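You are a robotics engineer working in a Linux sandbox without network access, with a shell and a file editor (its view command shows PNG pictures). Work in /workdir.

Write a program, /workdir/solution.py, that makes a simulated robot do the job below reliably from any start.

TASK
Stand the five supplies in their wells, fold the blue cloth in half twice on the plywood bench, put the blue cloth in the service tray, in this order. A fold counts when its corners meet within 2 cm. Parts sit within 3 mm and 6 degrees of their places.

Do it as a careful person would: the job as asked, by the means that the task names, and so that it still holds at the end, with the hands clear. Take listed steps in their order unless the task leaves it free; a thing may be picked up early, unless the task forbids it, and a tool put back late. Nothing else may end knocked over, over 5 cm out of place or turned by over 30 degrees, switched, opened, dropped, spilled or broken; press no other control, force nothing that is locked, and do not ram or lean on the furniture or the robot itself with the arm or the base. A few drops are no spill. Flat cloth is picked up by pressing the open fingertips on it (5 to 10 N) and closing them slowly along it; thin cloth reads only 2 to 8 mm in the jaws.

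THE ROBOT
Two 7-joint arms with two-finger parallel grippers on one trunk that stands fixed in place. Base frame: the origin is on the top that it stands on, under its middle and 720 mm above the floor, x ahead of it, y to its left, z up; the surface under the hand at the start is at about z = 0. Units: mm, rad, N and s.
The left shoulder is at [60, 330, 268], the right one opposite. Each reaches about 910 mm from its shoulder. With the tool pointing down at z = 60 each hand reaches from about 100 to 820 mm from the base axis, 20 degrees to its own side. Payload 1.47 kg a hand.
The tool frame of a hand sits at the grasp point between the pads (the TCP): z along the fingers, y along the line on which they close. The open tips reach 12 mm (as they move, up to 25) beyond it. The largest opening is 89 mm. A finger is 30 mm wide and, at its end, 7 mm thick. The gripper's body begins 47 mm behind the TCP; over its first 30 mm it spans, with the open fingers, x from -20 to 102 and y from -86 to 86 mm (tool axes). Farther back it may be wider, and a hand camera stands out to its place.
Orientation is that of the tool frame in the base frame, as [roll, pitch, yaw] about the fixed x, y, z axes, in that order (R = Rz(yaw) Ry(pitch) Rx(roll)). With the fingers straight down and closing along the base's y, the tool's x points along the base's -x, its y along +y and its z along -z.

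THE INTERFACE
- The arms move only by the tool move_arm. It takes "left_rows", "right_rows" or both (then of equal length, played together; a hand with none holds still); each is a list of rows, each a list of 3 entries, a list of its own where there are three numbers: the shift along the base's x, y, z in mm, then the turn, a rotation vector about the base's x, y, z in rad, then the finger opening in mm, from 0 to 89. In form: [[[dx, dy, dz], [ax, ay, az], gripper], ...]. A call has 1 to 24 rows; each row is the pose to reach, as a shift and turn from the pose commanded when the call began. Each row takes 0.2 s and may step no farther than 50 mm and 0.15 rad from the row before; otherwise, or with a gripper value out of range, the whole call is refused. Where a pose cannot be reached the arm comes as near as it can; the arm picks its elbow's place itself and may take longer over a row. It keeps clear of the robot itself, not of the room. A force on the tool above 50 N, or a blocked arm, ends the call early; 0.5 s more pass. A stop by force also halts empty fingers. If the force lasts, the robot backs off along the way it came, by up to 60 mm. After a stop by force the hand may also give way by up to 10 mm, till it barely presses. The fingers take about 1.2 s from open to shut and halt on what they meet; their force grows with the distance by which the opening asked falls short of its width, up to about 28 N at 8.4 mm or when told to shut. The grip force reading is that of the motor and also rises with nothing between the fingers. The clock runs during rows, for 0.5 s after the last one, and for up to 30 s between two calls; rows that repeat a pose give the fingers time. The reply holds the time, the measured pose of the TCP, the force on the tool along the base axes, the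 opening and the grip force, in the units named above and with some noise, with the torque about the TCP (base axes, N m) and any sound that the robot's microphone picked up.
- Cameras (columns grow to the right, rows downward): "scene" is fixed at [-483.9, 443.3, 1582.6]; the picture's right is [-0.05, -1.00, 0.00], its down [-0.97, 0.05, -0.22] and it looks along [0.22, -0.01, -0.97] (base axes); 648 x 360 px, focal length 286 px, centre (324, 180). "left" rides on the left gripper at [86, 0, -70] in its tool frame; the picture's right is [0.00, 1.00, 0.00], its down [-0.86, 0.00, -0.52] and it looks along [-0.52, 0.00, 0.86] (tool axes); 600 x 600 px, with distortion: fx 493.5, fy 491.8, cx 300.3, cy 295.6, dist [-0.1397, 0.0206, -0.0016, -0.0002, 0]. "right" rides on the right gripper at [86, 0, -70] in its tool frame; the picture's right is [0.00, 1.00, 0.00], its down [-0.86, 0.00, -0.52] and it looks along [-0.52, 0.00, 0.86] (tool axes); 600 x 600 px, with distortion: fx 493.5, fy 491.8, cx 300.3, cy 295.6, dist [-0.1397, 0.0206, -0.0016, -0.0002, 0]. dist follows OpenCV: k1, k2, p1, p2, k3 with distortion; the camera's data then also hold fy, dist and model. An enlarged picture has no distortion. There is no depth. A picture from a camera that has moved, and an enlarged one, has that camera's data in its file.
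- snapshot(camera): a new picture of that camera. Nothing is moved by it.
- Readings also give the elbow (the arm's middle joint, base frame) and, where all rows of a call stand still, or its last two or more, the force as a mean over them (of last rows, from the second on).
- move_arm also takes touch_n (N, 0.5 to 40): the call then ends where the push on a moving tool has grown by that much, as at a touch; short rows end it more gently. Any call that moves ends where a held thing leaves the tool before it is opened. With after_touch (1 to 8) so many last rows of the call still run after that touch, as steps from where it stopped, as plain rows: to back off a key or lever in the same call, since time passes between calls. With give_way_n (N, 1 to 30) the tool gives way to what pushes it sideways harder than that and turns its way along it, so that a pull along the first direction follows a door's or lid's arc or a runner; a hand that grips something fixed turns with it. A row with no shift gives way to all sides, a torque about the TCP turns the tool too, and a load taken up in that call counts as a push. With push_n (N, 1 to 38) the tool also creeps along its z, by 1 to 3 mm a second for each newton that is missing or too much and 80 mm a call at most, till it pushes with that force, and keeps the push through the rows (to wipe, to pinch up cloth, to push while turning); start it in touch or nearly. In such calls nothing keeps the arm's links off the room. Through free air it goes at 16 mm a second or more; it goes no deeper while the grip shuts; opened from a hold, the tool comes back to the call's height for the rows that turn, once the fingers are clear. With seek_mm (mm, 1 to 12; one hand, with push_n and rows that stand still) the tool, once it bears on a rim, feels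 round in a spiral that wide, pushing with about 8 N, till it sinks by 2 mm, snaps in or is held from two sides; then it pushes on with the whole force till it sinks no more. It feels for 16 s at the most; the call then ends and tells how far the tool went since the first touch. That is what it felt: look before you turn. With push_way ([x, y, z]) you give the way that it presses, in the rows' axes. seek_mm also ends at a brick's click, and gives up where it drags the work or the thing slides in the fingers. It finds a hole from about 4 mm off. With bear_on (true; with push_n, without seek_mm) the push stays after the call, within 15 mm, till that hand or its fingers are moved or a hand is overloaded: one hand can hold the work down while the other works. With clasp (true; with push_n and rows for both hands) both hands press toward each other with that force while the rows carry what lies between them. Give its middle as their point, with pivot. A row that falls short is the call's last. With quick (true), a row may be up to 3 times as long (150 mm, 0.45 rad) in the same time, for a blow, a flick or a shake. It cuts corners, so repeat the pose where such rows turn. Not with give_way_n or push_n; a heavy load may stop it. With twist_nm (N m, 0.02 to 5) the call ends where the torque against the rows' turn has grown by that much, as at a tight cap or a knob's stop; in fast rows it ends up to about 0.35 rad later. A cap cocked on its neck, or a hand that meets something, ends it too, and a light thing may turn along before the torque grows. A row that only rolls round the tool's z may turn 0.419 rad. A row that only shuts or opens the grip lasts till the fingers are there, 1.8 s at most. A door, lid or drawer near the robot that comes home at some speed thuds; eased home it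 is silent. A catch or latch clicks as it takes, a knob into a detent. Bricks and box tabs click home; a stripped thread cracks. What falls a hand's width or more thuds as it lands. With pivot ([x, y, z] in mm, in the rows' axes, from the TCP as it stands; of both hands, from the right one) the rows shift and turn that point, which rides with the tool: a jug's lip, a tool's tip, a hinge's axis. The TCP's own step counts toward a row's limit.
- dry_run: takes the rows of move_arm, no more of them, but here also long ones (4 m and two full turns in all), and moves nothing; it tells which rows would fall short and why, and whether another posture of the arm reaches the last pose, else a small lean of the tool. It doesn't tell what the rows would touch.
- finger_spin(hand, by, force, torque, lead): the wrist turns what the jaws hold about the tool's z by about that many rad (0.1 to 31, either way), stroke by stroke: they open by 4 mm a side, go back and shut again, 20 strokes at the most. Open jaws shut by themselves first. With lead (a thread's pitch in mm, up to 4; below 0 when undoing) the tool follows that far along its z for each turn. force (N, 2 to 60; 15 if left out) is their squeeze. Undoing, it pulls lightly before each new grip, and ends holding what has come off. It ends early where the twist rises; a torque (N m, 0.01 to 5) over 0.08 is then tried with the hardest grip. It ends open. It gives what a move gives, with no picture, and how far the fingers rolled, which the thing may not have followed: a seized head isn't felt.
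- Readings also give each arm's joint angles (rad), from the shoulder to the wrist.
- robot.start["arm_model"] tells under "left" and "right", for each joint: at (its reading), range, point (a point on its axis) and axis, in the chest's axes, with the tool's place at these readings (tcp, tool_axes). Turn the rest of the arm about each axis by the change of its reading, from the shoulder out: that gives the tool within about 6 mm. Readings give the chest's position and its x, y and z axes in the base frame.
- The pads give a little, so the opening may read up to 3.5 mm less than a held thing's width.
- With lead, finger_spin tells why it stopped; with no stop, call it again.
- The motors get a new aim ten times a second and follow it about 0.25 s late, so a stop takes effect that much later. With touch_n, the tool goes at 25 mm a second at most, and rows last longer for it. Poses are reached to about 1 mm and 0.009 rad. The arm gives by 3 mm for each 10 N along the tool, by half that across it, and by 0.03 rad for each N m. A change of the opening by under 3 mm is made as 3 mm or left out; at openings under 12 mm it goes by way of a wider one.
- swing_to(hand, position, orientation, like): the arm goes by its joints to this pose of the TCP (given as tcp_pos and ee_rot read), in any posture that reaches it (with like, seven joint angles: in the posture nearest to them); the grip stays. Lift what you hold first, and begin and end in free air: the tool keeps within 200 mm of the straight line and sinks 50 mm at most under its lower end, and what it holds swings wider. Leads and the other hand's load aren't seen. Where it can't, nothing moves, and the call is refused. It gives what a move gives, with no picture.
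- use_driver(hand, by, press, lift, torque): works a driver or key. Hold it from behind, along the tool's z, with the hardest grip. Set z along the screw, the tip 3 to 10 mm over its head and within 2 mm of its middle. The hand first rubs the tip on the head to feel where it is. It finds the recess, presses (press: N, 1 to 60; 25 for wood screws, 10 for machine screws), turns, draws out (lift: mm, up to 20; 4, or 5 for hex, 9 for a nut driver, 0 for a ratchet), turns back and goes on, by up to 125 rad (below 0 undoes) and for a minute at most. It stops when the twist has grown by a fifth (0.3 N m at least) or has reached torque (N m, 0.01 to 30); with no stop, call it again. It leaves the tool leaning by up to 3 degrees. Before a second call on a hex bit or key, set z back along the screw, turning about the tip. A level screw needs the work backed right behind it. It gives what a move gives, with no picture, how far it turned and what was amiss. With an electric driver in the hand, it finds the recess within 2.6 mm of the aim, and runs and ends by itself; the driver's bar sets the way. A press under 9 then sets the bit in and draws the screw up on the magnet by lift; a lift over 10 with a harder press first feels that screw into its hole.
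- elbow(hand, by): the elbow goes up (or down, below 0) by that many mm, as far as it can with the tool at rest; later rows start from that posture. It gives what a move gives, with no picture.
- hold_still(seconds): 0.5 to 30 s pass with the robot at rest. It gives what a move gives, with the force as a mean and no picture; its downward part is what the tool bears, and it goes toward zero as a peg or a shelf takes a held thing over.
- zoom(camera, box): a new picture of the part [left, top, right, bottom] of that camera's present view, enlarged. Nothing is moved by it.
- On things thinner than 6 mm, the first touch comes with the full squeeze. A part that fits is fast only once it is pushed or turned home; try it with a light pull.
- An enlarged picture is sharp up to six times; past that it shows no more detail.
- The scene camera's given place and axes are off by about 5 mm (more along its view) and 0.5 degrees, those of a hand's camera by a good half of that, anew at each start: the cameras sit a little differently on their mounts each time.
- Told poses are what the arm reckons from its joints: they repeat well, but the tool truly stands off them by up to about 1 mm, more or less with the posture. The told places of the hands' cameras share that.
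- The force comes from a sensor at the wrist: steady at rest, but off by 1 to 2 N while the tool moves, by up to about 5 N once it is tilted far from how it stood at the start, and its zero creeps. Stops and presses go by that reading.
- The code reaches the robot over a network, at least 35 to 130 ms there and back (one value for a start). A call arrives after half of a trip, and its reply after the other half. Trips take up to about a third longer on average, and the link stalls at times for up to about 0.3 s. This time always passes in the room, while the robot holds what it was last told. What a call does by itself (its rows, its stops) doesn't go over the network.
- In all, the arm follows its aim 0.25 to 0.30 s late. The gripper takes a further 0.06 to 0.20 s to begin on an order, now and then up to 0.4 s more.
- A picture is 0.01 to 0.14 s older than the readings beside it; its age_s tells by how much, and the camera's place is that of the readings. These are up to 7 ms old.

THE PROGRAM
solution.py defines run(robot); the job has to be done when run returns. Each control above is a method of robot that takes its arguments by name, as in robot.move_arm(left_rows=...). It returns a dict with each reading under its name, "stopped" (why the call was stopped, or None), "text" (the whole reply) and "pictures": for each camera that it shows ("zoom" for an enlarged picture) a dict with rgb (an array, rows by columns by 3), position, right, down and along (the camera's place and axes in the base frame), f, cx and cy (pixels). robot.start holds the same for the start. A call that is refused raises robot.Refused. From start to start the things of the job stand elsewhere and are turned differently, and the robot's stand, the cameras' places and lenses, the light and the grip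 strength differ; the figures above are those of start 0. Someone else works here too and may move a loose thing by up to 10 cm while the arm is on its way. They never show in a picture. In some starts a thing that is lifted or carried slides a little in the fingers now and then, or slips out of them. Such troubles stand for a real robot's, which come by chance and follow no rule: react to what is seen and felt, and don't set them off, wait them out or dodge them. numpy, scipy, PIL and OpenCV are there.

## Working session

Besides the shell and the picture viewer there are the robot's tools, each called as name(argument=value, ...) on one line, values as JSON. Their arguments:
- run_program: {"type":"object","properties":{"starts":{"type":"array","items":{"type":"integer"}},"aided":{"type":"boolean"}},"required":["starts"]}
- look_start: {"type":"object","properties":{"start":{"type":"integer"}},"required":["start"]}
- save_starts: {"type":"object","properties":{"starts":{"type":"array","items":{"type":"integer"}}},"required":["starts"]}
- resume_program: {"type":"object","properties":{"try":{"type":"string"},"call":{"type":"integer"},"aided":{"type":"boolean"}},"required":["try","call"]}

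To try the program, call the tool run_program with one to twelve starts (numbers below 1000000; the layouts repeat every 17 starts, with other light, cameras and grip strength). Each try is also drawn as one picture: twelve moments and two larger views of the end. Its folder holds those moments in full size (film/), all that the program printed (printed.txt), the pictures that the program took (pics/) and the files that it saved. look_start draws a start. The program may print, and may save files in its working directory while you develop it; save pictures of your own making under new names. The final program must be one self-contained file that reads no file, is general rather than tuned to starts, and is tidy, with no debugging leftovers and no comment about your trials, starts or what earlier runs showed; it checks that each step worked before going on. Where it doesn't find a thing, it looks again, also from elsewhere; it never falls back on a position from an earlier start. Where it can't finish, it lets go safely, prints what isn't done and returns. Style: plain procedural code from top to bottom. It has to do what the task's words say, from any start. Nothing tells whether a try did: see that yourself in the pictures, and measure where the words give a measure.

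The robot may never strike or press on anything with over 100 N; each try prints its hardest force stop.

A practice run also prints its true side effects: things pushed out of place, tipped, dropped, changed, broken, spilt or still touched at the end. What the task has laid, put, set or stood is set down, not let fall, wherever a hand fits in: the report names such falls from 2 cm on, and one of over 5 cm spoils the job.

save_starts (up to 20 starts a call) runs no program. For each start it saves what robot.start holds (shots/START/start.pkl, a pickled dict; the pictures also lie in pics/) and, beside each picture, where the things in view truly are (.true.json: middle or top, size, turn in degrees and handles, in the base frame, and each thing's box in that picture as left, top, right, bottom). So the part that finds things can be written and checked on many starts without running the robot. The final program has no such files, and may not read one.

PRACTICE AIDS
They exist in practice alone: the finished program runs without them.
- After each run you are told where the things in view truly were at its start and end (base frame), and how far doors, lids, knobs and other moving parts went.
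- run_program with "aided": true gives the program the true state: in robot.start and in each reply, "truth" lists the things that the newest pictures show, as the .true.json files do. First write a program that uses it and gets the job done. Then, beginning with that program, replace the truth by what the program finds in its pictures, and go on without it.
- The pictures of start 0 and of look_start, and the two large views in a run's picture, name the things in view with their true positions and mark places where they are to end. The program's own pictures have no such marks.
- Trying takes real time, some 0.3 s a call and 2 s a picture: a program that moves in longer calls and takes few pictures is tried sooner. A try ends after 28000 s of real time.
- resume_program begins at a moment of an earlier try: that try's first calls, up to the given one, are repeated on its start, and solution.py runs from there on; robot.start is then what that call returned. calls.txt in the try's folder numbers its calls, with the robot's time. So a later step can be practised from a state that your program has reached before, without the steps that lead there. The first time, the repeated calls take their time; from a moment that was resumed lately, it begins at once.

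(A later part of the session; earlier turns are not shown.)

```bash
cd /workdir; sed -n 421,860p /tmp/clean.py
```

```text
    return dict(picture, logs=logs, tones=tones, clear=clear.astype(np.float32))


def standing(name, at, rest=FLOOR_Z):
    return np.array([at[0], at[1], rest + SUPPLIES[name][1] / 2, 0, 0])


def lying(name, at, direction, rest=FLOOR_Z):
    return np.array([at[0], at[1], rest + SUPPLIES[name][0] / 2, *(unit(direction) * np.pi / 2)])


def stands(place):
    return size(place[3:]) < np.pi / 4


def foot_and_axis(name, places):
    """The middle of a supply's bottom and the direction from there to its cap, for one place or many."""
    tilt = np.linalg.norm(places[..., 3:], axis=-1, keepdims=True)
    axis = np.concatenate([places[..., 3:] * np.sinc(tilt / np.pi), np.cos(tilt)], -1)
    return places[..., :3] - axis * SUPPLIES[name][1] / 2, axis


def half_height(name, places):
    tilt = np.linalg.norm(places[..., 3:], axis=-1)
    return (SUPPLIES[name][1] * abs(np.cos(tilt)) + SUPPLIES[name][0] * np.sin(tilt)) / 2


def both_ways(name, place):
    """A place and, for a lying supply, the one with its ends swapped about its label."""
    shift = foot_and_axis(name, place)[1] * SUPPLIES[name][1] * 0.07
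    return [place] if stands(place) else [place, np.array([*(place[:3] + shift * [1, 1, 0]), *-place[3:]])]


def likeness(picture, name, places, blur):
    """How well a picture shows a supply at each of many places: by its colours and, with a blur, its edges."""
    diameter, height, cap_diameter, body, cap, _ = SUPPLIES[name]
    foot, axis = foot_and_axis(name, places)
    sight = picture['position'] - foot - axis * height * 0.7
    sight /= np.linalg.norm(sight, axis=1, keepdims=True)
    facing = np.sum(sight * axis, 1, keepdims=True)
    side = np.sqrt(1.0001 - facing**2)
    near = (sight - axis * facing) / side
    aside = np.cross(axis, near)

    def pixels(level, width, angle):
        level, width, angle = [np.ravel(x)[:, None] for x in np.broadcast_arrays(level, width, angle)]
        return project(picture, foot[:, None] + axis[:, None] * level * height
                       + (near[:, None] * np.cos(angle) + aside[:, None] * np.sin(angle)) * width / 2)

    def mean(values, at):
        clear = sample(picture['clear'], at)
        return np.mean(values * clear + 0.25 * (1 - clear), 1, keepdims=True)

    def colour(tone, *points):
        at = pixels(*points)
        return mean(sample(picture['tones'][tone], at), at)

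    def edge(level, width, angle, step):
        at = pixels(level, width, angle)
        along = pixels(np.add(level, step[0]), width, np.add(angle, step[1])) - at
        normal = along[..., ::-1] * [1, -1] * blur / (np.linalg.norm(along, axis=2, keepdims=True) + 1e-9)
        contrast = np.linalg.norm(sample(picture['logs'], at + normal) - sample(picture['logs'], at - normal), axis=2)
        return mean(contrast / (contrast + 0.3), at)

    fan = np.linspace(-0.7, 0.7, 3 if blur else 1) if blur else 0
    around, top = np.arange(8) * np.pi / 4, np.clip(facing, 0, 1)
    parts = [(side * 1.5, colour(body, [[0.12], [0.28]], diameter, fan)), (side, colour('cream', [[0.45], [0.62]], diameter, fan)),
             (side * 0.5, colour(cap, 0.9, cap_diameter, fan)), (top, colour(cap, 1, cap_diameter * 0.65, around[::1 if blur else 4]))]
    if blur:
        front, flanks = np.linspace(-1.2, 1.2, 7), [-np.pi / 2, np.pi / 2]
        parts += [(side * 1.5, edge(np.linspace(0.06, 0.74, 7)[:, None], diameter, flanks, (0.01, 0))),
                  (side * 0.5, edge([[0.85], [0.94]], cap_diameter, flanks, (0.01, 0))),
                  (side * 1.5, edge([[0.38], [0.69]], diameter, front, (0, 0.02))),
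                  (0.7, edge(0.785, cap_diameter, front, (0, 0.02))),
                  (0.7, edge(1, cap_diameter - 1.5, front, (0, 0.02))),
                  (top * 1.5, edge(1, cap_diameter - 1.5, front + np.pi, (0, 0.02)))]
    missing = side * np.clip(1 - np.minimum(parts[0][1], parts[1][1]) / 0.3, 0, 1)
    return (sum(weight * value for weight, value in parts) / sum(weight for weight, _ in parts) * (1 - 0.5 * missing))[:, 0]


def agreement(pictures, name, places, blur):
    """The likeness in the two pictures that show each place best."""
    return np.sort([likeness(picture, name, places, blur) for picture in pictures], 0)[-2:].mean(0)


def refine(pictures, name, places, stages, free=False):
    """Climbs from several places to the best fit; each stage is a step in millimetres and a blur in pixels.

    The supply slides and turns on what it rests on; if free, it also rises and tilts."""
    moves = np.stack(np.meshgrid(*[[0, -1, 1]] * (5 if free else 3)), -1).reshape(3**(5 if free else 3), -1)
    places = np.array(places)
    for step, blur in stages:
        if free:
            tried = places[:, None] + moves * step * [1, 1, 1, 0.035, 0.035]
        else:
            tilt = (places[:, 3:4] + 1j * places[:, 4:]) * np.exp(0.035j * step * moves[:, 2])
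            tried = np.dstack([places[:, None, :3] + moves * [step, step, 0], tilt.real, tilt.imag])
        scores = agreement(pictures, name, tried.reshape(-1, 5), blur).reshape(len(places), -1)
        scores -= abs(tried[..., 2] - half_height(name, tried) - WALL_Z / 2) > WALL_Z / 2 + 4
        order = np.argsort(-scores.max(1))[:max(3, len(places) * 2 // 3)]
        places, best = tried[order, scores.argmax(1)[order]], scores.max()
    return places[0], best


def search(pictures, name):
    """A supply's likeliest place on the bench, and how well it fits there."""
    low, high, starts = (-220, -140), S['tray'] + [250, 270], []
    for step, shapes in ((5, [standing(name, (0, 0))]), (8, [lying(name, (0, 0), way(k * np.pi / 8)) for k in range(16)])):
        grid = np.stack(np.meshgrid(np.arange(low[0], high[0], step), np.arange(low[1], high[1], step), 2, 0, 0), -1).reshape(-1, 5)
        grid = grid[np.linalg.norm(grid, axis=1) > MAST_RADIUS]
        scores = np.concatenate([agreement(pictures, name, grid + shape, 0) for shape in shapes])
        places = np.vstack([grid + shape for shape in shapes])[np.argsort(-scores)[:1500]]
        scores = agreement(pictures, name, places, 4)
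        for _ in range(4):
            place = places[np.argmax(scores)]
            scores[np.linalg.norm(places[:, :2] - place[:2], axis=1) < 12] = 0
            in_tray = np.all(abs(place[:2] - S['tray']) < TRAY_HALF)
            for rest in [FLOOR_Z] if in_tray else [0, MAT_Z]:
                starts += both_ways(name, place + [0, 0, rest - FLOOR_Z - 2, 0, 0])
    stages = [(3, 3)] * 3 + [(1.5, 2)] * 3 + [(0.7, 1.2)] * 3
    flat, score = refine(pictures, name, starts, stages)
    if score < 0.62:
        tilted, better = refine(pictures, name, [flat] + starts, [(4, 4)] * 3 + stages, True)
        if better > score + 0.08:
            return tilted, better
    return flat, score


def survey(names, turn):
    """Looks over the bench from four sides, a little differently each turn; gives the places of the named supplies."""
    tray, pictures = S['tray'], []
    for at, target in (((110, 430, 400), (90, 150)), ((230, 160, 500), (90, 160)),
                       ((*(tray + [90, 60]), 380), tray - [110, 0]), ((*(tray + [10, 250]), 380), tray)):
        at = np.add(at, [*way(turn * 2.1) * 40 * min(turn, 1), 0])
        travel('left', camera_pose('left', at, [*target, 0], heading(target - at[:2])))
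        pictures.append(with_tones(take_picture('left')))
    places = {}
    for name in names:
        place, score = search(pictures, name)
        if score > 0.5 - 0.02 * min(turn, 5):
            places[name] = place
    return places


def look_closely(name, place):
    """A supply's exact place from where the left hand is, or None if it isn't seen near that place."""
    picture = take_picture('left')
    found, score = refine([with_tones(picture)], name, both_ways(name, place), [(2.5, 5)] * 2 + [(1.2, 3)] * 2 + [(0.4, 1.3)] * 3)
    return found if score > 0.42 and size(found[:2] - place[:2]) < 7 and size(found[3:] - place[3:]) < 0.4 else None


# ---------------------------------------------------------------- handling the supplies (left hand)

def top_of(name, place):
    return place[2] + half_height(name, place)


def well_of(name):
    return row_of(S['row'])[list(SUPPLIES).index(name)]


def is_in_well(name, place):
    return size(place[3:]) < 0.12 and size(place[:3] - standing(name, well_of(name))[:3]) < 6


def compartment():
    return S['tray'] + across(way(S['row'][2])) * 34


def squared(axis):
    """The nearest upright or level direction."""
    return UP if axis[2] > np.cos(np.pi / 4) else unit(axis * [1, 1, 0])


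def grasp_pose(name, place, yaw, lean, along=0):
    """Open fingers round the top of a standing supply, or round a lying one at a distance from its middle."""
    diameter, height = SUPPLIES[name][:2]
    foot, axis = foot_and_axis(name, place)
    level = height - min(height - 35, 21) if stands(place) else height * 0.45 + along
    R = turning(squared(axis), axis) @ axes([0, 0, 0, *lean, yaw])
    p = backed_off(pose_with('left', foot + axis * level, R, diameter), tip_length(diameter) - 12)
    return shifted(p, up=max(0, place[2] - half_height(name, place) + 2.5 - tip_height(p)), grip=diameter + 18)


def clearance(p, others, load=()):
    """How far the fingers, the gripper's body and points of its load stay from the tray's walls and the other supplies."""
    fingers = [[x, side * (p[6] / 2 + y), z] for x in (-15, 0, 15) for side in (-1, 1) for y, z in ((0, 24), (7, 24), (11, 0), (20, -25))]
    body = [[x, y, -47] for x in (-37, 0, 37) for y in (-75, -50, -25, 0, 25, 50, 75)] + [[70, 0, -47], [102, 0, -47]]
    points = p[:3] + np.array([*fingers, *body, *load]) @ axes(p).T
    inside = abs(p[:2] - compartment()).max() < COMPARTMENT_HALF
    aside = COMPARTMENT_HALF - abs(points[:, :2] - compartment()).max(1) if inside else (abs(points[:, :2] - S['tray']) - TRAY_HALF).max(1)
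    gaps = [np.maximum(aside, points[:, 2] - np.where(inside | (points[:, 1] > S['row'][1] + 30), WALL_Z, RIM_Z))]
    for name, place in others.items():
        foot, axis = foot_and_axis(name, place)
        level = (points - foot) @ axis
        out = np.linalg.norm(points - foot - np.outer(level, axis), axis=1) - SUPPLIES[name][0] / 2
        gaps.append(np.max([out, -level, level - SUPPLIES[name][1]], 0))
    return min(np.min(gaps), 18)


def choose_grasp(name, place, grips, others):
    """Brings the hand near a supply for the plainest grip (yaw, lean, distance from the middle) that is clear and in reach.

    Each further try at a supply favours another yaw and strays more from the plainest grip."""
    tries = S['tries'][name]
    favoured = heading(place[:2] - shoulder('left')) + np.pi + (0, -0.8, 0.8, -1.4, 1.4)[tries % 5]
    poses = [grasp_pose(name, place, *grip) for grip in grips]
    gaps = [clearance(p, others) for p in poses]
    costs = [abs(p[5] - favoured) + 3 * size(p[3:5]) + max(grip[2] / 40, -grip[2] / 15) - min(gap, 12) / 3 + np.random.rand() * tries / 3
             for p, grip, gap in zip(poses, grips, gaps)]
    for k in np.argsort(costs)[:150]:
        if gaps[k] < -3 or 'no clear posture' in rehearse('left', [poses[k]]):
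            continue
        approach = [backed_off(poses[k], distance) for distance in (100, 100, 75, 48, *range(44, -5, -4))]
        if swing('left', raised(approach[0], 200)) and reachable('left', approach) and move({'left': approach[:2]}):
            return grips[k]
    return None


def holds(name):
    return -5 < opening('left') - SUPPLIES[name][0] < 3


def release(name):
    p = shifted(pose('left'), grip=min(SUPPLIES[name][0] + 14, 89))
    move({'left': [p]})
    move({'left': [backed_off(p, 45), raised(backed_off(p, 60), 150)]}, step=30)


def pick_up(name, place, grips, others):
    """Takes hold of a supply, and takes note of how it sits in the fingers."""
    grip = choose_grasp(name, place, grips, others)
    seen = None if grip is None else look_closely(name, place)
    if seen is None:
        return False
    turn = 0 if stands(place) else heading(seen[3:]) - heading(place[3:])
    p = grasp_pose(name, seen, grip[0] + turn, size(grip[1]) * way(heading(grip[1]) + turn), grip[2])
    move({'left': [backed_off(p, 48)]})
    move({'left': [backed_off(p, 12), p]}, step=5, touch_n=5)
    reached, (foot, axis) = pose('left'), foot_and_axis(name, seen)
    S['foot'], S['axis'] = (foot - reached[:3]) @ axes(reached), axis @ axes(reached)
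    if size(reached[:3] - p[:3]) < 9:
        move({'left': [shifted(reached, grip=SUPPLIES[name][0] - 12)]})
        if holds(name):
            return True
    release(name)
    return False


def held_axis():
    return axes(pose('left')) @ S['axis']


def held_pose(foot, axis, turn=0):
    """The pose that tips the held supply's axis into a direction, turns it about the vertical and has its bottom at a place."""
    R = Rot.from_euler('z', turn).as_matrix() @ turning(held_axis(), axis) @ axes(pose('left'))
    return pose_with('left', foot - R @ S['foot'], R)


def lower(by, force=4):
    """Lowers the left hand till it touches something; False if the arm can't go that way."""
    move({'left': [shifted(pose('left'), up=-by)]}, step=2.5, touch_n=force)
    return 'short by' not in S['reply']['text']


def set_down(name):
    """Lowers the held supply till it rests, moving toward the tray's middle if the arm can't; then lets go."""
    for _ in range(3):
        p = pose('left')
        if not holds(name) or lower(p[2] + axes(p)[2] @ S['foot'] + 2):
            break
        p = shifted(pose('left'), up=15)
        move({'left': [p, shifted(p, unit(compartment() - p[:2]) * 40)]})
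    release(name)


def carry(name, goal, others, onward=()):
    """Carries the held supply, no higher than its way needs, to a pose from which the onward ones are in reach."""
    (diameter, height), start = SUPPLIES[name][:2], pose('left')
    rim = np.column_stack([way(np.arange(8) * np.pi / 4).T * diameter / 2, np.zeros(8)]) @ turning(UP, S['axis']).T
    load = np.vstack([S['foot'] + S['axis'] * level + rim for level in np.linspace(0, height, 5)])

    def path(lift):
        high = shifted(start, up=lift)
        return [high, shifted(high, (goal[:2] - start[:2]) * 0.3), raised(goal, high[2]), goal]

    def room(lift):
        return min(clearance(p, others, load) for a, b in zip(path(lift), path(lift)[1:3]) for p in np.linspace(a, b, 16))
    high, *rest = path(max(range(30, 160, 10), key=lambda lift: room(lift) - lift / 25))
    move({'left': [shifted(start, up=12), high]}, step=25)
    if holds(name) and not reachable('left', [*np.linspace(rest[0], rest[1], 12), goal, *onward]):
        move({'left': [shifted(high, up=50)]}, step=25)
        if not holds(name) or not swing('left', raised(goal, high[2] + 50)):
            return False
        rest = [goal]
    return holds(name) and move({'left': rest}, step=25) and holds(name)


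def free_lane(others):
    """The place in the compartment where a lying supply has the most room to be taken at a slant."""
    def room(spot):
        lane = np.linspace(spot - V * 50, spot + V * 130, 10)
        return min([np.linalg.norm(lane - place[:2], axis=1).min() for place in others.values() if place[1] > S['row'][1] + 20] + [90])
    return max((compartment() + [u, -30] for u in (0, -50, 50)), key=room)


def roll_aside(name, place, others):
    """Rolls a lying supply a little away from what it lies against, by three light strokes of the shut fingers."""
    def room(side):
        return clearance(grasp_pose(name, place + [*side * 27, 0, 0, 0], heading(place[3:]), (0, 0)), others) + side @ unit(compartment() - place[:2])
    side = max((across(unit(place[3:])) * sign for sign in (1, -1)), key=room)
    for yaw in heading(place[3:]) + np.array([0, np.pi]):
        above = make_pose('left', (*(place[:2] - side * 3), top_of(name, place) + tip_length(0) + 8), yaw, grip=0)
        if move({'left': [shifted(pose('left'), grip=0)]}) and swing('left', raised(above, 200)) and reachable('left', [above]):
            for stroke in range(3):
                move({'left': [shifted(above, side * 9 * stroke)] * 2})
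                lower(16, 1.5)
                p = pose('left')
                move({'left': [p, p, p, shifted(p, side * 18)]}, step=3, push_n=4)
                move({'left': [shifted(pose('left'), up=12)]})
            move({'left': [raised(pose('left'), 150)]})
            break
    return None


def lay_in_tray(name, place, others):
    """Moves a lying supply to the compartment, its cap toward the front; gives the place where it was left, or None."""
    (diameter, height), along = SUPPLIES[name][:2], unit(place[3:])
    grips = [(heading(along) + turn, (along * a + across(along) * b) * DEG, s)
             for turn in (0, np.pi) for a in (0, -15, 15, -30, 30) for b in (0, -14, 14) for s in np.array([0, 0.2, -0.2, -0.33]) * height]
    if max(clearance(grasp_pose(name, place, *grip), others) for grip in grips) < -1 or S['tries'][name] % 6 == 5:
        return roll_aside(name, place, others)
    if not pick_up(name, place, grips, others):
        return None
    spot, axis = free_lane(others), squared(held_axis())
    for direction in (V, unit(axis[:2])):
        goal = held_pose((*(spot - direction * height / 2), FLOOR_Z + diameter / 2 + 16), axis, heading(direction) - heading(axis))
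        if 'no clear posture' not in rehearse('left', [raised(goal, 130)]):
            break
    carried = carry(name, goal, others)
    set_down(name)
    return lying(name, spot, direction) if carried else None


def slanted_grip(place):
    return heading(place[3:]), unit(place[3:]) * -54 * DEG, 0


def can_be_stood_up(name, place, others):
    return (np.all(abs(place[:2] - compartment() + V * 30) < [70, 30]) and size(place[3:] - V * np.pi / 2) < 0.6
            and clearance(grasp_pose(name, place, *slanted_grip(place)), others) > 2)


def stand_up(name, place, others):
    """Takes a supply that lies in the compartment at a slant and tips it upright; gives the place where it was left, or None."""
    if not pick_up(name, place, [slanted_grip(place)], others):
        return None
    spot = np.array([place[0], compartment()[1] + 55])
    path = [shifted(pose('left'), up=45), held_pose((*spot, 60), UP), held_pose((*spot, FLOOR_Z + 16), UP)]
    carried = move({'left': path}, step=30) and holds(name)
    set_down(name)
    return standing(name, spot) if carried else None


def well_grip(name):
    """The yaw and slant that keep the hand off the right arm's pedestal at a well, and that well within reach."""
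    well = well_of(name)
    if size(well - shoulder('right')) < 205:
        return 212 * DEG, 8 * DEG
    return np.pi, -size(leaning('left', (*well, SUPPLIES[name][1] + 40), [0, 0, 12], np.pi, U)[3:5])


def put_in_well(name, place, others):
    """Takes a standing supply and lowers it into its well; gives the place where it was left, or None."""
    well, (yaw, slant) = well_of(name), well_grip(name)
    if not pick_up(name, place, [(angle, way(angle) * slant, 0) for angle in np.arange(0, 360, 12) * DEG], others):
        return None
    hover = held_pose((*well, RIM_Z + 14), UP, yaw - pose('left')[5])
    seat, ready = shifted(hover, up=FLOOR_Z - RIM_Z - 14), shifted(hover, V * 65, 10)
    if not carry(name, ready, others, [hover, seat]):
        set_down(name)
        return None
    if move({'left': [hover, hover]}, step=5, touch_n=6) and lower(hover[2] - seat[2] + 4, 6):
        gap = pose('left')[2] - seat[2]
        if gap > 5 and holds(name):
            move({'left': [pose('left')] * 3}, push_n=10, seek_mm=6, push_way=[0, 0, -1])
        if pose('left')[2] - seat[2] < max(7, gap - 14) or not holds(name):
            release(name)
            return standing(name, well)
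    spot, p = free_lane(others) + V * 50, raised(pose('left'), hover[2] + 15)
    move({'left': [p]})
    move({'left': [shifted(p, spot - p[:2])]}, step=30)
    set_down(name)
    return None


def check_wells(names):
    """Looks at the row of wells and takes note of where it is now; gives those of the names that stand in their wells."""
    middle = S['row'][:2]
    travel('left', camera_pose('left', np.array([*(middle + V * 130), 290]), [*middle, RIM_Z], 270 * DEG))
    picture = take_picture('left')
    centres = wells_in(picture, np.round(middle) - 230, np.round(middle) + 230)
    if len(centres) > 1:
        set_row(place_of(centres))
    picture, stages = with_tones(picture), [(2.5, 5)] * 2 + [(1.2, 3)] * 2 + [(0.4, 1.3)] * 3
    fits = {name: refine([picture], name, [standing(name, well_of(name))], stages) for name in names}
    return [name for name, (place, score) in fits.items() if score > 0.42 and is_in_well(name, place)]


def urgency(name, place):
    """Standing supplies go first, the tallest before the others; then those that lie in the tray."""
    return top_of(name, place) + 100 * stands(place) + 50 * np.all(abs(place[:2] - S['tray']) < TRAY_HALF)


def stand_supplies():
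    """Brings every supply to its well; gives the names of those that aren't there."""
    done, places, surveys, S['tries'] = [], {}, 0, dict.fromkeys(SUPPLIES, 0)
    for _ in range(80):
        if len(done) == len(SUPPLIES) or surveys > 20:
            break
        waiting = [name for name in places if name not in done]
        if not waiting:
            places = {name: standing(name, well_of(name)) for name in done}
            places.update(survey([name for name in SUPPLIES if name not in done], surveys))
            done = [name for name in places if is_in_well(name, places[name])]
            surveys += 1
            continue
        name = max(waiting, key=lambda n: urgency(n, places[n]) - 200 * (S['tries'][n] // 3))
        place = places.pop(name)
        step = put_in_well if stands(place) else stand_up if can_be_stood_up(name, place, places) else lay_in_tray
        place = step(name, place, places)
        S['tries'][name] += place is None or step is lay_in_tray
        if place is None:
            places = {}
        elif is_in_well(name, place):
            seen = check_wells(done + [name])
            places = {**places, name: place} if len(seen) > len(done) else {}
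            done = seen
        else:
            places[name] = place
```

```bash
cd /workdir; sed -n 861,1250p /tmp/clean.py
```

```text
    return [name for name in SUPPLIES if name not in done]


# ---------------------------------------------------------------- seeing the cloth

SIDE = 336


def blueness_of(colours):
    return (colours[..., 2] - colours[..., 0]) / (colours[..., 2] + colours[..., 0] + 12)


def cloth_outline(top, low):
    """The outline of the largest blue patch in a top view, or None."""
    top = cv2.GaussianBlur(top, (0, 0), 0.8)
    red, green, blue = cv2.split(top)
    blueness = blueness_of(top)
    core = ((blueness > 0.18) & (green > 1.1 * red) & (blue > 25)).astype(np.uint8)
    core = cv2.morphologyEx(core, cv2.MORPH_OPEN, disc(3))
    if core.sum() < 1500:
        return None
    bench = cv2.dilate(core, disc(31)) > cv2.dilate(core, disc(15))
    limit = np.median(blueness[bench])
    near = cv2.dilate(core, disc(13)) | cv2.morphologyEx(core, cv2.MORPH_CLOSE, disc(35))
    mask = near & (blueness > (limit + np.median(blueness[core > 0])) / 2 - 0.08)
    mask = cv2.morphologyEx(mask, cv2.MORPH_OPEN, disc(3))
    contours = cv2.findContours(mask, cv2.RETR_EXTERNAL, cv2.CHAIN_APPROX_NONE)[0]
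    return max(contours, key=cv2.contourArea)[:, 0] + np.asarray(low, float)


def area_of(outline):
    return cv2.contourArea(outline.astype(np.float32))


def tips_of(outline, radius=30):
    """The outline's tips, sharpest first, each as (place, inward direction, share of a disc that is cloth)."""
    pixels = np.round(outline - outline.min(0) + radius + 1).astype(np.int32)
    mask = np.zeros(pixels.max(0)[::-1] + radius + 2, np.float32)
    cv2.drawContours(mask, [pixels[:, None]], -1, 1, -1)
    y, x = np.mgrid[-radius:radius + 1, -radius:radius + 1].astype(np.float32)
    ring = (x * x + y * y <= radius * radius).astype(np.float32)
    share, dx, dy = [cv2.filter2D(mask, -1, k)[pixels[:, 1], pixels[:, 0]] for k in (ring / ring.sum(), ring * x, ring * y)]
    tips = []
    for i in np.argsort(share):
        if (share[i] < 0.45 or not tips) and all(size(outline[i] - tip[0]) > 30 for tip in tips):
            tips.append((outline[i], unit([dx[i], dy[i]]), share[i]))
    return tips


def fit_edge(outline, a, b):
    """The outline's straight edge near a to b, as (point, direction, share of its length that is on the line)."""
    point, along, length = (a + b) / 2, unit(b - a), size(b - a)
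    for band in (14, 7, 4):
        s, off = (outline - point) @ along, (outline - point) @ across(along)
        chosen = (abs(s) < length / 2 - 6) & (abs(off) < band)
        if chosen.sum() < 20:
            return point, along, 0
        slope, offset = np.polyfit(s[chosen], off[chosen], 1)
        point, along = point + across(along) * offset, unit(along + across(along) * slope)
    return point, along, len(np.unique(np.floor(s[chosen] / 4))) * 4 / (length - 8)


def crossing(first, second):
    return first[0] + first[1] * np.linalg.solve(np.array([first[1], -second[1]]).T, second[0] - first[0])[0]


def corner_near(outline, guess, ways, reach):
    """Where the edges meet that leave a guessed corner in two directions."""
    first, second = [fit_edge(outline, guess + along * 10, guess + along * length) for along, length in zip(ways, reach)]
    return crossing(first, second) if min(first[2], second[2]) > 0.45 and abs(first[1] @ second[1]) < 0.4 else guess


def corners_of(outline):
    """The corners of a roughly rectangular outline: front right, front left, back left, back right."""
    box = cv2.boxPoints(cv2.minAreaRect(outline.astype(np.float32))).astype(float)
    box = np.roll(box, -np.argmax([unit(box[k] - box[(k + 1) % 4]) @ U for k in range(4)]), 0)
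    edges = [fit_edge(outline, box[k], box[(k + 1) % 4]) for k in range(4)]
    if max(abs(edges[k - 1][1] @ edges[k][1]) for k in range(4)) > 0.5:
        return box
    return np.array([corner_near(outline, crossing(edges[k - 1], edges[k]), (edges[k][1], -edges[k - 1][1]), (120, 120)) for k in range(4)])


def sides_of(corners):
    """The lengths of the front, left, back and right sides."""
    return np.linalg.norm(np.roll(corners, -1, 0) - corners, axis=1)


def gap_at(outline, corner):
    """How much of a corner is missing, as where it is bent over."""
    return np.linalg.norm(outline - corner, axis=1).min()


def corner_toward(outline, side, ahead):
    """The outline's square corner between two directions, also where its tip is missing."""
    tip = outline[np.argmax(outline @ (side + ahead))]
    near = outline[np.linalg.norm(outline - tip, axis=1) < 55]
    return corner_near(outline, side * np.max(near @ side) + ahead * np.max(near @ ahead), (-side, -ahead), (100, 70))


def front_corners(outline):
    """The front left and front right corners if the cloth lies open with a whole edge toward the front, else None."""
    right, left, back_left, back_right = corners_of(outline)
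    along = unit(right - left)
    nearby = [corner_toward(outline, along * side, across(along)) for side in (-1, 1)]
    a, b = [fitted if size(fitted - near) < 20 else near for fitted, near in zip((left, right), nearby)]
    whole = 319 < size(b - a) < 350 and fit_edge(outline, a, b)[2] > 0.5 and max(gap_at(outline, a), gap_at(outline, b)) < 45
    square = max(abs(unit(a - back_left) @ along), abs(unit(b - back_right) @ along)) < 0.33 and area_of(outline) > 0.58 * SIDE**2
    return (a, b) if whole and square and along[0] > 0.85 and a[0] < 640 else None


def see_cloth(hand, camera, target):
    """Looks from a place at the bench right of the tray, or into the tray; gives the cloth's outline or None."""
    travel(hand, camera_pose(hand, np.array(camera), [*target, 0], np.pi))
    picture = take_picture(hand)
    in_tray = target[0] < S['tray'][0] + TRAY_HALF[0]
    low = np.round([S['tray'][0] + (-170 if in_tray else 124), -400])
    S['view'] = top_view(picture, low, (low[0] + 640, 500), 3. + FLOOR_Z * in_tray), low
    outline = S['outline'] = cloth_outline(*S['view'])
    return outline


def look_at_cloth(centre, height):
    return see_cloth('right', (*centre, height), centre)


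def front_edge():
    """Where the plywood ends toward the front in the last view."""
    top, low = S['view']
    warmth = -np.median(blueness_of(top[:, 180:430]), 1)
    v = low[1] + np.arange(3, len(warmth) - 3)
    return v[np.argmax((warmth[:-6] - warmth[6:]) * (v > S['tray'][1] + TRAY_HALF[1]) * (np.median(top[6:, 180:430, 0], 1) > 3))]


def corner_ahead(hand, ahead):
    """The corner of the lying cloth ahead of a hand that holds the other end, and how much of it is missing; or None."""
    side = U * (1 if hand == 'right' else -1)
    low = np.round(held_at(hand)[:2] + ahead * 155 - [130, 95])
    picture = take_picture(hand)
    top = top_view(picture, low, low + [260, 190], 1.)
    outline = cloth_outline(top, low)
    if outline is None:
        return None
    tip = outline[np.argmax(outline @ (side + ahead))]
    if top[tuple(np.clip(tip + ahead * 8 - low, 0, [259, 189]).astype(int)[::-1])].max() < 1:
        return None
    corner = corner_toward(outline, side, ahead)
    return corner, gap_at(outline, corner)


# ---------------------------------------------------------------- spreading the cloth

# What the jaws read at the least with a firm hold on the cloth, and with a hold on two layers.
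FIRM, TWO_LAYERS = 1.75, 3.4


def pinch_pose(hand, at, ridge, width):
    """Open fingertips on the bench at a place, set to raise a ridge along a direction."""
    toward = unit(ridge) * np.sign(ridge @ (at - shoulder(hand)))
    p = leaning(hand, (*at, 0), [0, 0, tip_length(width)], heading(ridge), toward, 0, width)
    return shifted(p, toward * min(13, 60 * size(p[3:5])), -tip_height(p))


def press(paths, push):
    """Goes through poses while pressing down; a hair's shift from row to row keeps each of them at its time."""
    move({hand: [shifted(p, U * 0.03 * k) for k, p in enumerate(path)] for hand, path in paths.items()}, push_n=push, push_way=[0, 0, -1])


def press_down(poses, push):
    """Sets the fingertips down and waits till they press."""
    move({hand: [shifted(p, up=45), shifted(p, up=7)] for hand, p in poses.items()}, step=30)
    press({hand: [pose(hand)] * 9 for hand in poses}, push)


def closing(width):
    return [*np.arange(width, 12, -3.5), *[0] * 6]


def note_hold(hand):
    S['hold'][hand] = np.array([-np.clip(axes(pose(hand))[2, 0] * 40, -12, 12), 0, 22])


def holds_cloth(hand):
    return S['grip'][hand] == 0 and opening(hand) > 1.1


def held_at(hand):
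    p = pose(hand)
    return p[:3] + axes(p) @ S['hold'][hand]


def carrying(hand, at, z, yaw, least=0, toward=None):
    """The pose that has the pinched cloth at a place; the right wrist stays far enough out to keep its elbow off the wall."""
    inward = shoulder(hand) - at
    if hand == 'right' and size(inward) < 410:
        toward, least = inward, np.arcsin(min((410 - size(inward)) / 270, 0.7)) / DEG
    return leaning(hand, (*at, z), S['hold'][hand], yaw, toward, least)


def move_pairs(pairs, step=38):
    return move({hand: [pair[hand] for pair in pairs] for hand in HANDS}, step=step) and all(map(holds_cloth, HANDS))


def let_go(hand, outward=np.zeros(2)):
    """Lowers what the hand has pinched, and opens while drawing off, so that neither finger drags the cloth."""
    p = shifted(pose(hand), up=min(0, 4 - tip_height(pose(hand))))
    steps = [(0, 0, 0), (14, 6, 0), (22, 10, 0), (32, 15, 0), (32, 15, 3), (32, 17, 15), (32, 19, 40), (32, 19, 110)]
    rows = [shifted(p, outward * by, up, width) for width, by, up in steps]
    if not move({hand: [shifted(p, up=max(0, 2 - tip_height(p))) for p in rows]}):
        move({hand: [shifted(pose(hand), grip=32), rows[-1]]})


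def pinch(hand, p, push):
    """Presses the open fingertips on the cloth, closes them along it and lifts it a little."""
    travel(hand, shifted(p, up=110))
    press_down({hand: p}, push)
    press({hand: [shifted(pose(hand), grip=width) for width in closing(p[6])]}, push)
    note_hold(hand)
    move({hand: [shifted(pose(hand), up=14)] * 2})


def clears_tray(p):
    """Whether the hand, with its camera and wrist, keeps off the tray and the supplies in its wells."""
    upper = [*product([102], (-18, 18), (-61, -90)), *product((-45, 45), (-45, 0, 45), (-77, -130, -190))]
    return clearance(p, {name: standing(name, well_of(name)) for name in SUPPLIES}, upper) > 5


def pinch_at(hand, at, along, width, push):
    """Pinches up a ridge at a place, as nearly along a direction as reach and room allow; False if the hold isn't firm.

    The way round that the hand stands matters too: the other one twists the corner when the cloth is lifted."""
    turns = [0, 11, -11, 22, -22, 33, -33, 45, -45, 60, -60, 75, -75]
    turns = np.add(turns, 180) if hand == 'left' else turns[:7] + [180, 158, 202] + turns[7:]
    poses = [pinch_pose(hand, at, way(heading(along) + turn * DEG), width) for turn in turns]
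    poses = [p for p in poses if 6 * DEG < p[5] - heading(at - shoulder(hand)) < 320 * DEG and clears_tray(p)]
    if not poses:
        return False
    pinch(hand, min(poses, key=lambda p: max(size(p[3:5]), 37 * DEG)), push)
    if opening(hand) < FIRM:
        let_go(hand)
    return holds_cloth(hand)


def take_tip(hand, tip, depth=30):
    place, inward, _ = tip
    return any(pinch_at(hand, place + inward * (depth + more), inward, 36, push) for more, push in ((0, 8), (-11, 10), (8, 12)))


def take_top_layer(tip):
    """Takes only the uppermost layer near a square tip, by narrow pinches of the right hand beside its edges."""
    place, inward, _ = tip
    for side, distance, width in ((-1, 62, 20), (1, 62, 23), (0, 30, 20), (-1, 100, 28), (1, 100, 34)):
        if holds_cloth('right'):
            let_go('right')
        along = way(heading(inward) - side * 45 * DEG)
        if pinch_at('right', place + along * distance + across(along) * side * 21, along, width, 12) and opening('right') < TWO_LAYERS:
            break
    return holds_cloth('right')


def raise_elbow():
    """Brings the right elbow back up where it has sunk toward the left arm."""
    p, elbow = pose('right'), S['frame'].T @ S['reply']['right_elbow']
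    wrist = p[:2] - 247 * axes(p)[:2, 2]
    if (elbow[:2] - shoulder('right')) @ across(unit(wrist - shoulder('right'))) > 70:
        call('elbow', hand='right', by=200)


def put_aside():
    """Lays down in the middle of the free bench what the hands still hold, and opens them."""
    holder = max(HANDS, key=holds_cloth)
    for hand in HANDS:
        if S['grip'][hand] == 0 and not (hand == holder and holds_cloth(hand)):
            p = shifted(pose(hand), grip=36)
            move({hand: [p, raised(p, 200)]})
            park(hand)
    if holds_cloth(holder):
        spot = np.array([S['tray'][0], S['edge']]) + ((210, -130) if holder == 'left' else (300, -180))
        yaw = pose(holder)[5]
        move({holder: [carrying(holder, held_at(holder)[:2], 380, yaw), carrying(holder, spot + U * 50, 380, np.pi), carrying(holder, spot, 20, np.pi)]})
        let_go(holder)


def park(hand):
    travel(hand, make_pose(hand, (150, 390, 330) if hand == 'left' else (720, -200, 330), np.pi, (12 * DEG, 0), 36))


def drag_out():
    """Hangs the held cloth over the front edge and drags it onto the bench; gives its trailing corner, or None."""
    start, along = np.array([max(S['tray'][0] + 155, 490), S['edge'] + 45]), way(-80 * DEG)
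    here, yaw = held_at('right')[:2], pose('right')[5]
    move({'right': [carrying('right', here, 200, yaw), carrying('right', (here + start) / 2, 430, yaw)]})
    if opening('right') < FIRM:
        return None
    move({'right': [carrying('right', start, z, np.pi) for z in (480, 250, 70)] + [carrying('right', start + along * 380, 60, np.pi)]})
    target = start + along * 110
    for drawn in range(428, 580, 48):
        move({'right': [carrying('right', start + along * drawn, 45, np.pi)]})
        outline = see_cloth('left', (*(target - U * 50), 300), target)
        if outline is not None and outline[:, 1].max() < S['edge'] - 8:
            raise_elbow()
            return min(tips_of(outline), key=lambda tip: tip[0] @ along + 100 * tip[2], default=None)
    return None


def lay_out_wide(diagonal):
    """Lifts the cloth with both hands and drags it down flat; the right hand lets go.

    Held by a diagonal, it is laid forward as a triangle; held by one edge, it is drawn back over the bench's front edge.
    False if a hand loses it or can't go on."""
    tray_u, edge, start = S['tray'][0], S['edge'], held_at('left')[:2]
    line, yaws = held_at('right')[:2] - start, np.array([pose(hand)[5] for hand in HANDS])
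    span = size(line) + (np.clip(400 - size(line), 0, 15) if diagonal else -2)
    middle = np.array([tray_u + 165, edge - 130])

    def pair(left, z, angle, yaws=(np.pi, np.pi)):
        return {'left': carrying('left', left, z, yaws[0], 14), 'right': carrying('right', left + way(angle) * span, z, yaws[1])}
    if not move_pairs([pair(start + (middle - start) * s, z, heading(line) * (1 - s) - 25 * DEG * s, yaws + (np.pi - yaws) * s)
                       for s, z in ((0, 100), (0.33, 230), (0.66, 330), (1, 380))], 45):
        return False
    raise_elbow()
    if diagonal:
        end, ahead, ends = np.array([max(tray_u + 190, 510), edge - 25]), way(68 * DEG), (158 * DEG, 158 * DEG)
        laid = move_pairs([pair(end - ahead * s, z, -22 * DEG, ends) for s, z in ((350, 310), (345, 275), (220, 205), (60, 45), (0, 8))])
    else:
        ahead, ends = -V, (215 * DEG, 145 * DEG)
        laid = (move_pairs([pair(np.array([tray_u + min(190, 485 - span), edge + 40]), z, 0) for z in (380, 200, 55)], 45)
                and move_pairs([pair(S['work'] + [205, -back], z, 0, ends) for back, z in ((140, 50), (320, 45), (305, 8))]))
    if laid:
        let_go('right', ahead)
    return laid


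def next_tip(outline):
    """The tip that is most likely the next corner, anticlockwise, after the one in the left hand."""
    hold = held_at('left')[:2]
    tips = [tip for tip in tips_of(outline) if size(tip[0] - hold) > 200 and 305 < size(tip[0] - shoulder('right')) < 850]
    ring = [tip for tip in tips if 262 < size(tip[0] - hold) < 340]
    next_ones = [tip for tip in ring if across(tip[0] - hold) @ (outline.mean(0) - hold) > 0]
    return min(next_ones or ring or tips, key=lambda tip: tip[2], default=None)


def view_of_bench():
    """The cloth's outline from high over the free bench; where it isn't seen, from other places too."""
    for offset in ((365, 55), (300, -130), (500, 100)):
        outline = look_at_cloth(S['tray'] + offset, 590)
        if outline is not None:
            return outline
    return None


def handy_tips(outline):
    return sorted(tips_of(outline), key=lambda tip: not 400 < size(tip[0] - shoulder('right')) < 760)


def tumble(outline):
    """Lifts the cloth by one layer at a square tip and lays it in a loose heap, so that no layers lie together any more."""
    if take_top_layer(min(handy_tips(outline)[:4], key=lambda tip: abs(tip[2] - 0.25) - tip[0] @ (U + V) / 4000)):
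        put_aside()


def shake_out(outline):
    """Finds a corner of the cloth by dragging it, then the next one by laying it out, and spreads it by these two; True if it ends laid flat."""
    corner = drag_out() if any(take_tip('right', tip) for tip in handy_tips(outline)[:2]) else None
    laid = corner is not None and take_tip('left', corner) and lay_out_wide(True)
    for _ in range(2):
        outline = view_of_bench() if laid else None
        tip = None if outline is None else next_tip(outline)
        if tip is None or not (take_tip('right', tip, 38) and opening('right') < TWO_LAYERS or take_top_layer(tip)):
            break
        diagonal = size(held_at('right')[:2] - held_at('left')[:2]) > 337
        laid = lay_out_wide(diagonal)
        if not diagonal:
            break
    return leave_lying(laid)


def leave_lying(laid):
    """Lets go of the cloth where it has been laid flat, else puts it aside in a heap; tells which."""
    if not laid:
        put_aside()
    elif S['grip']['left'] == 0:
        let_go('left')
    return laid


def left_edge(outline):
    """The tips at the front and the back of a half open cloth's left edge, if that is nearly whole and within reach; else None."""
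    tips = tips_of(outline)
    front, back = [max(tips, key=lambda tip: tip[0] @ (side - U) - 300 * tip[2]) for side in (V, -V)]
    reached = size(front[0] - shoulder('left')) < 835 and size(back[0] - shoulder('right')) > 305
```

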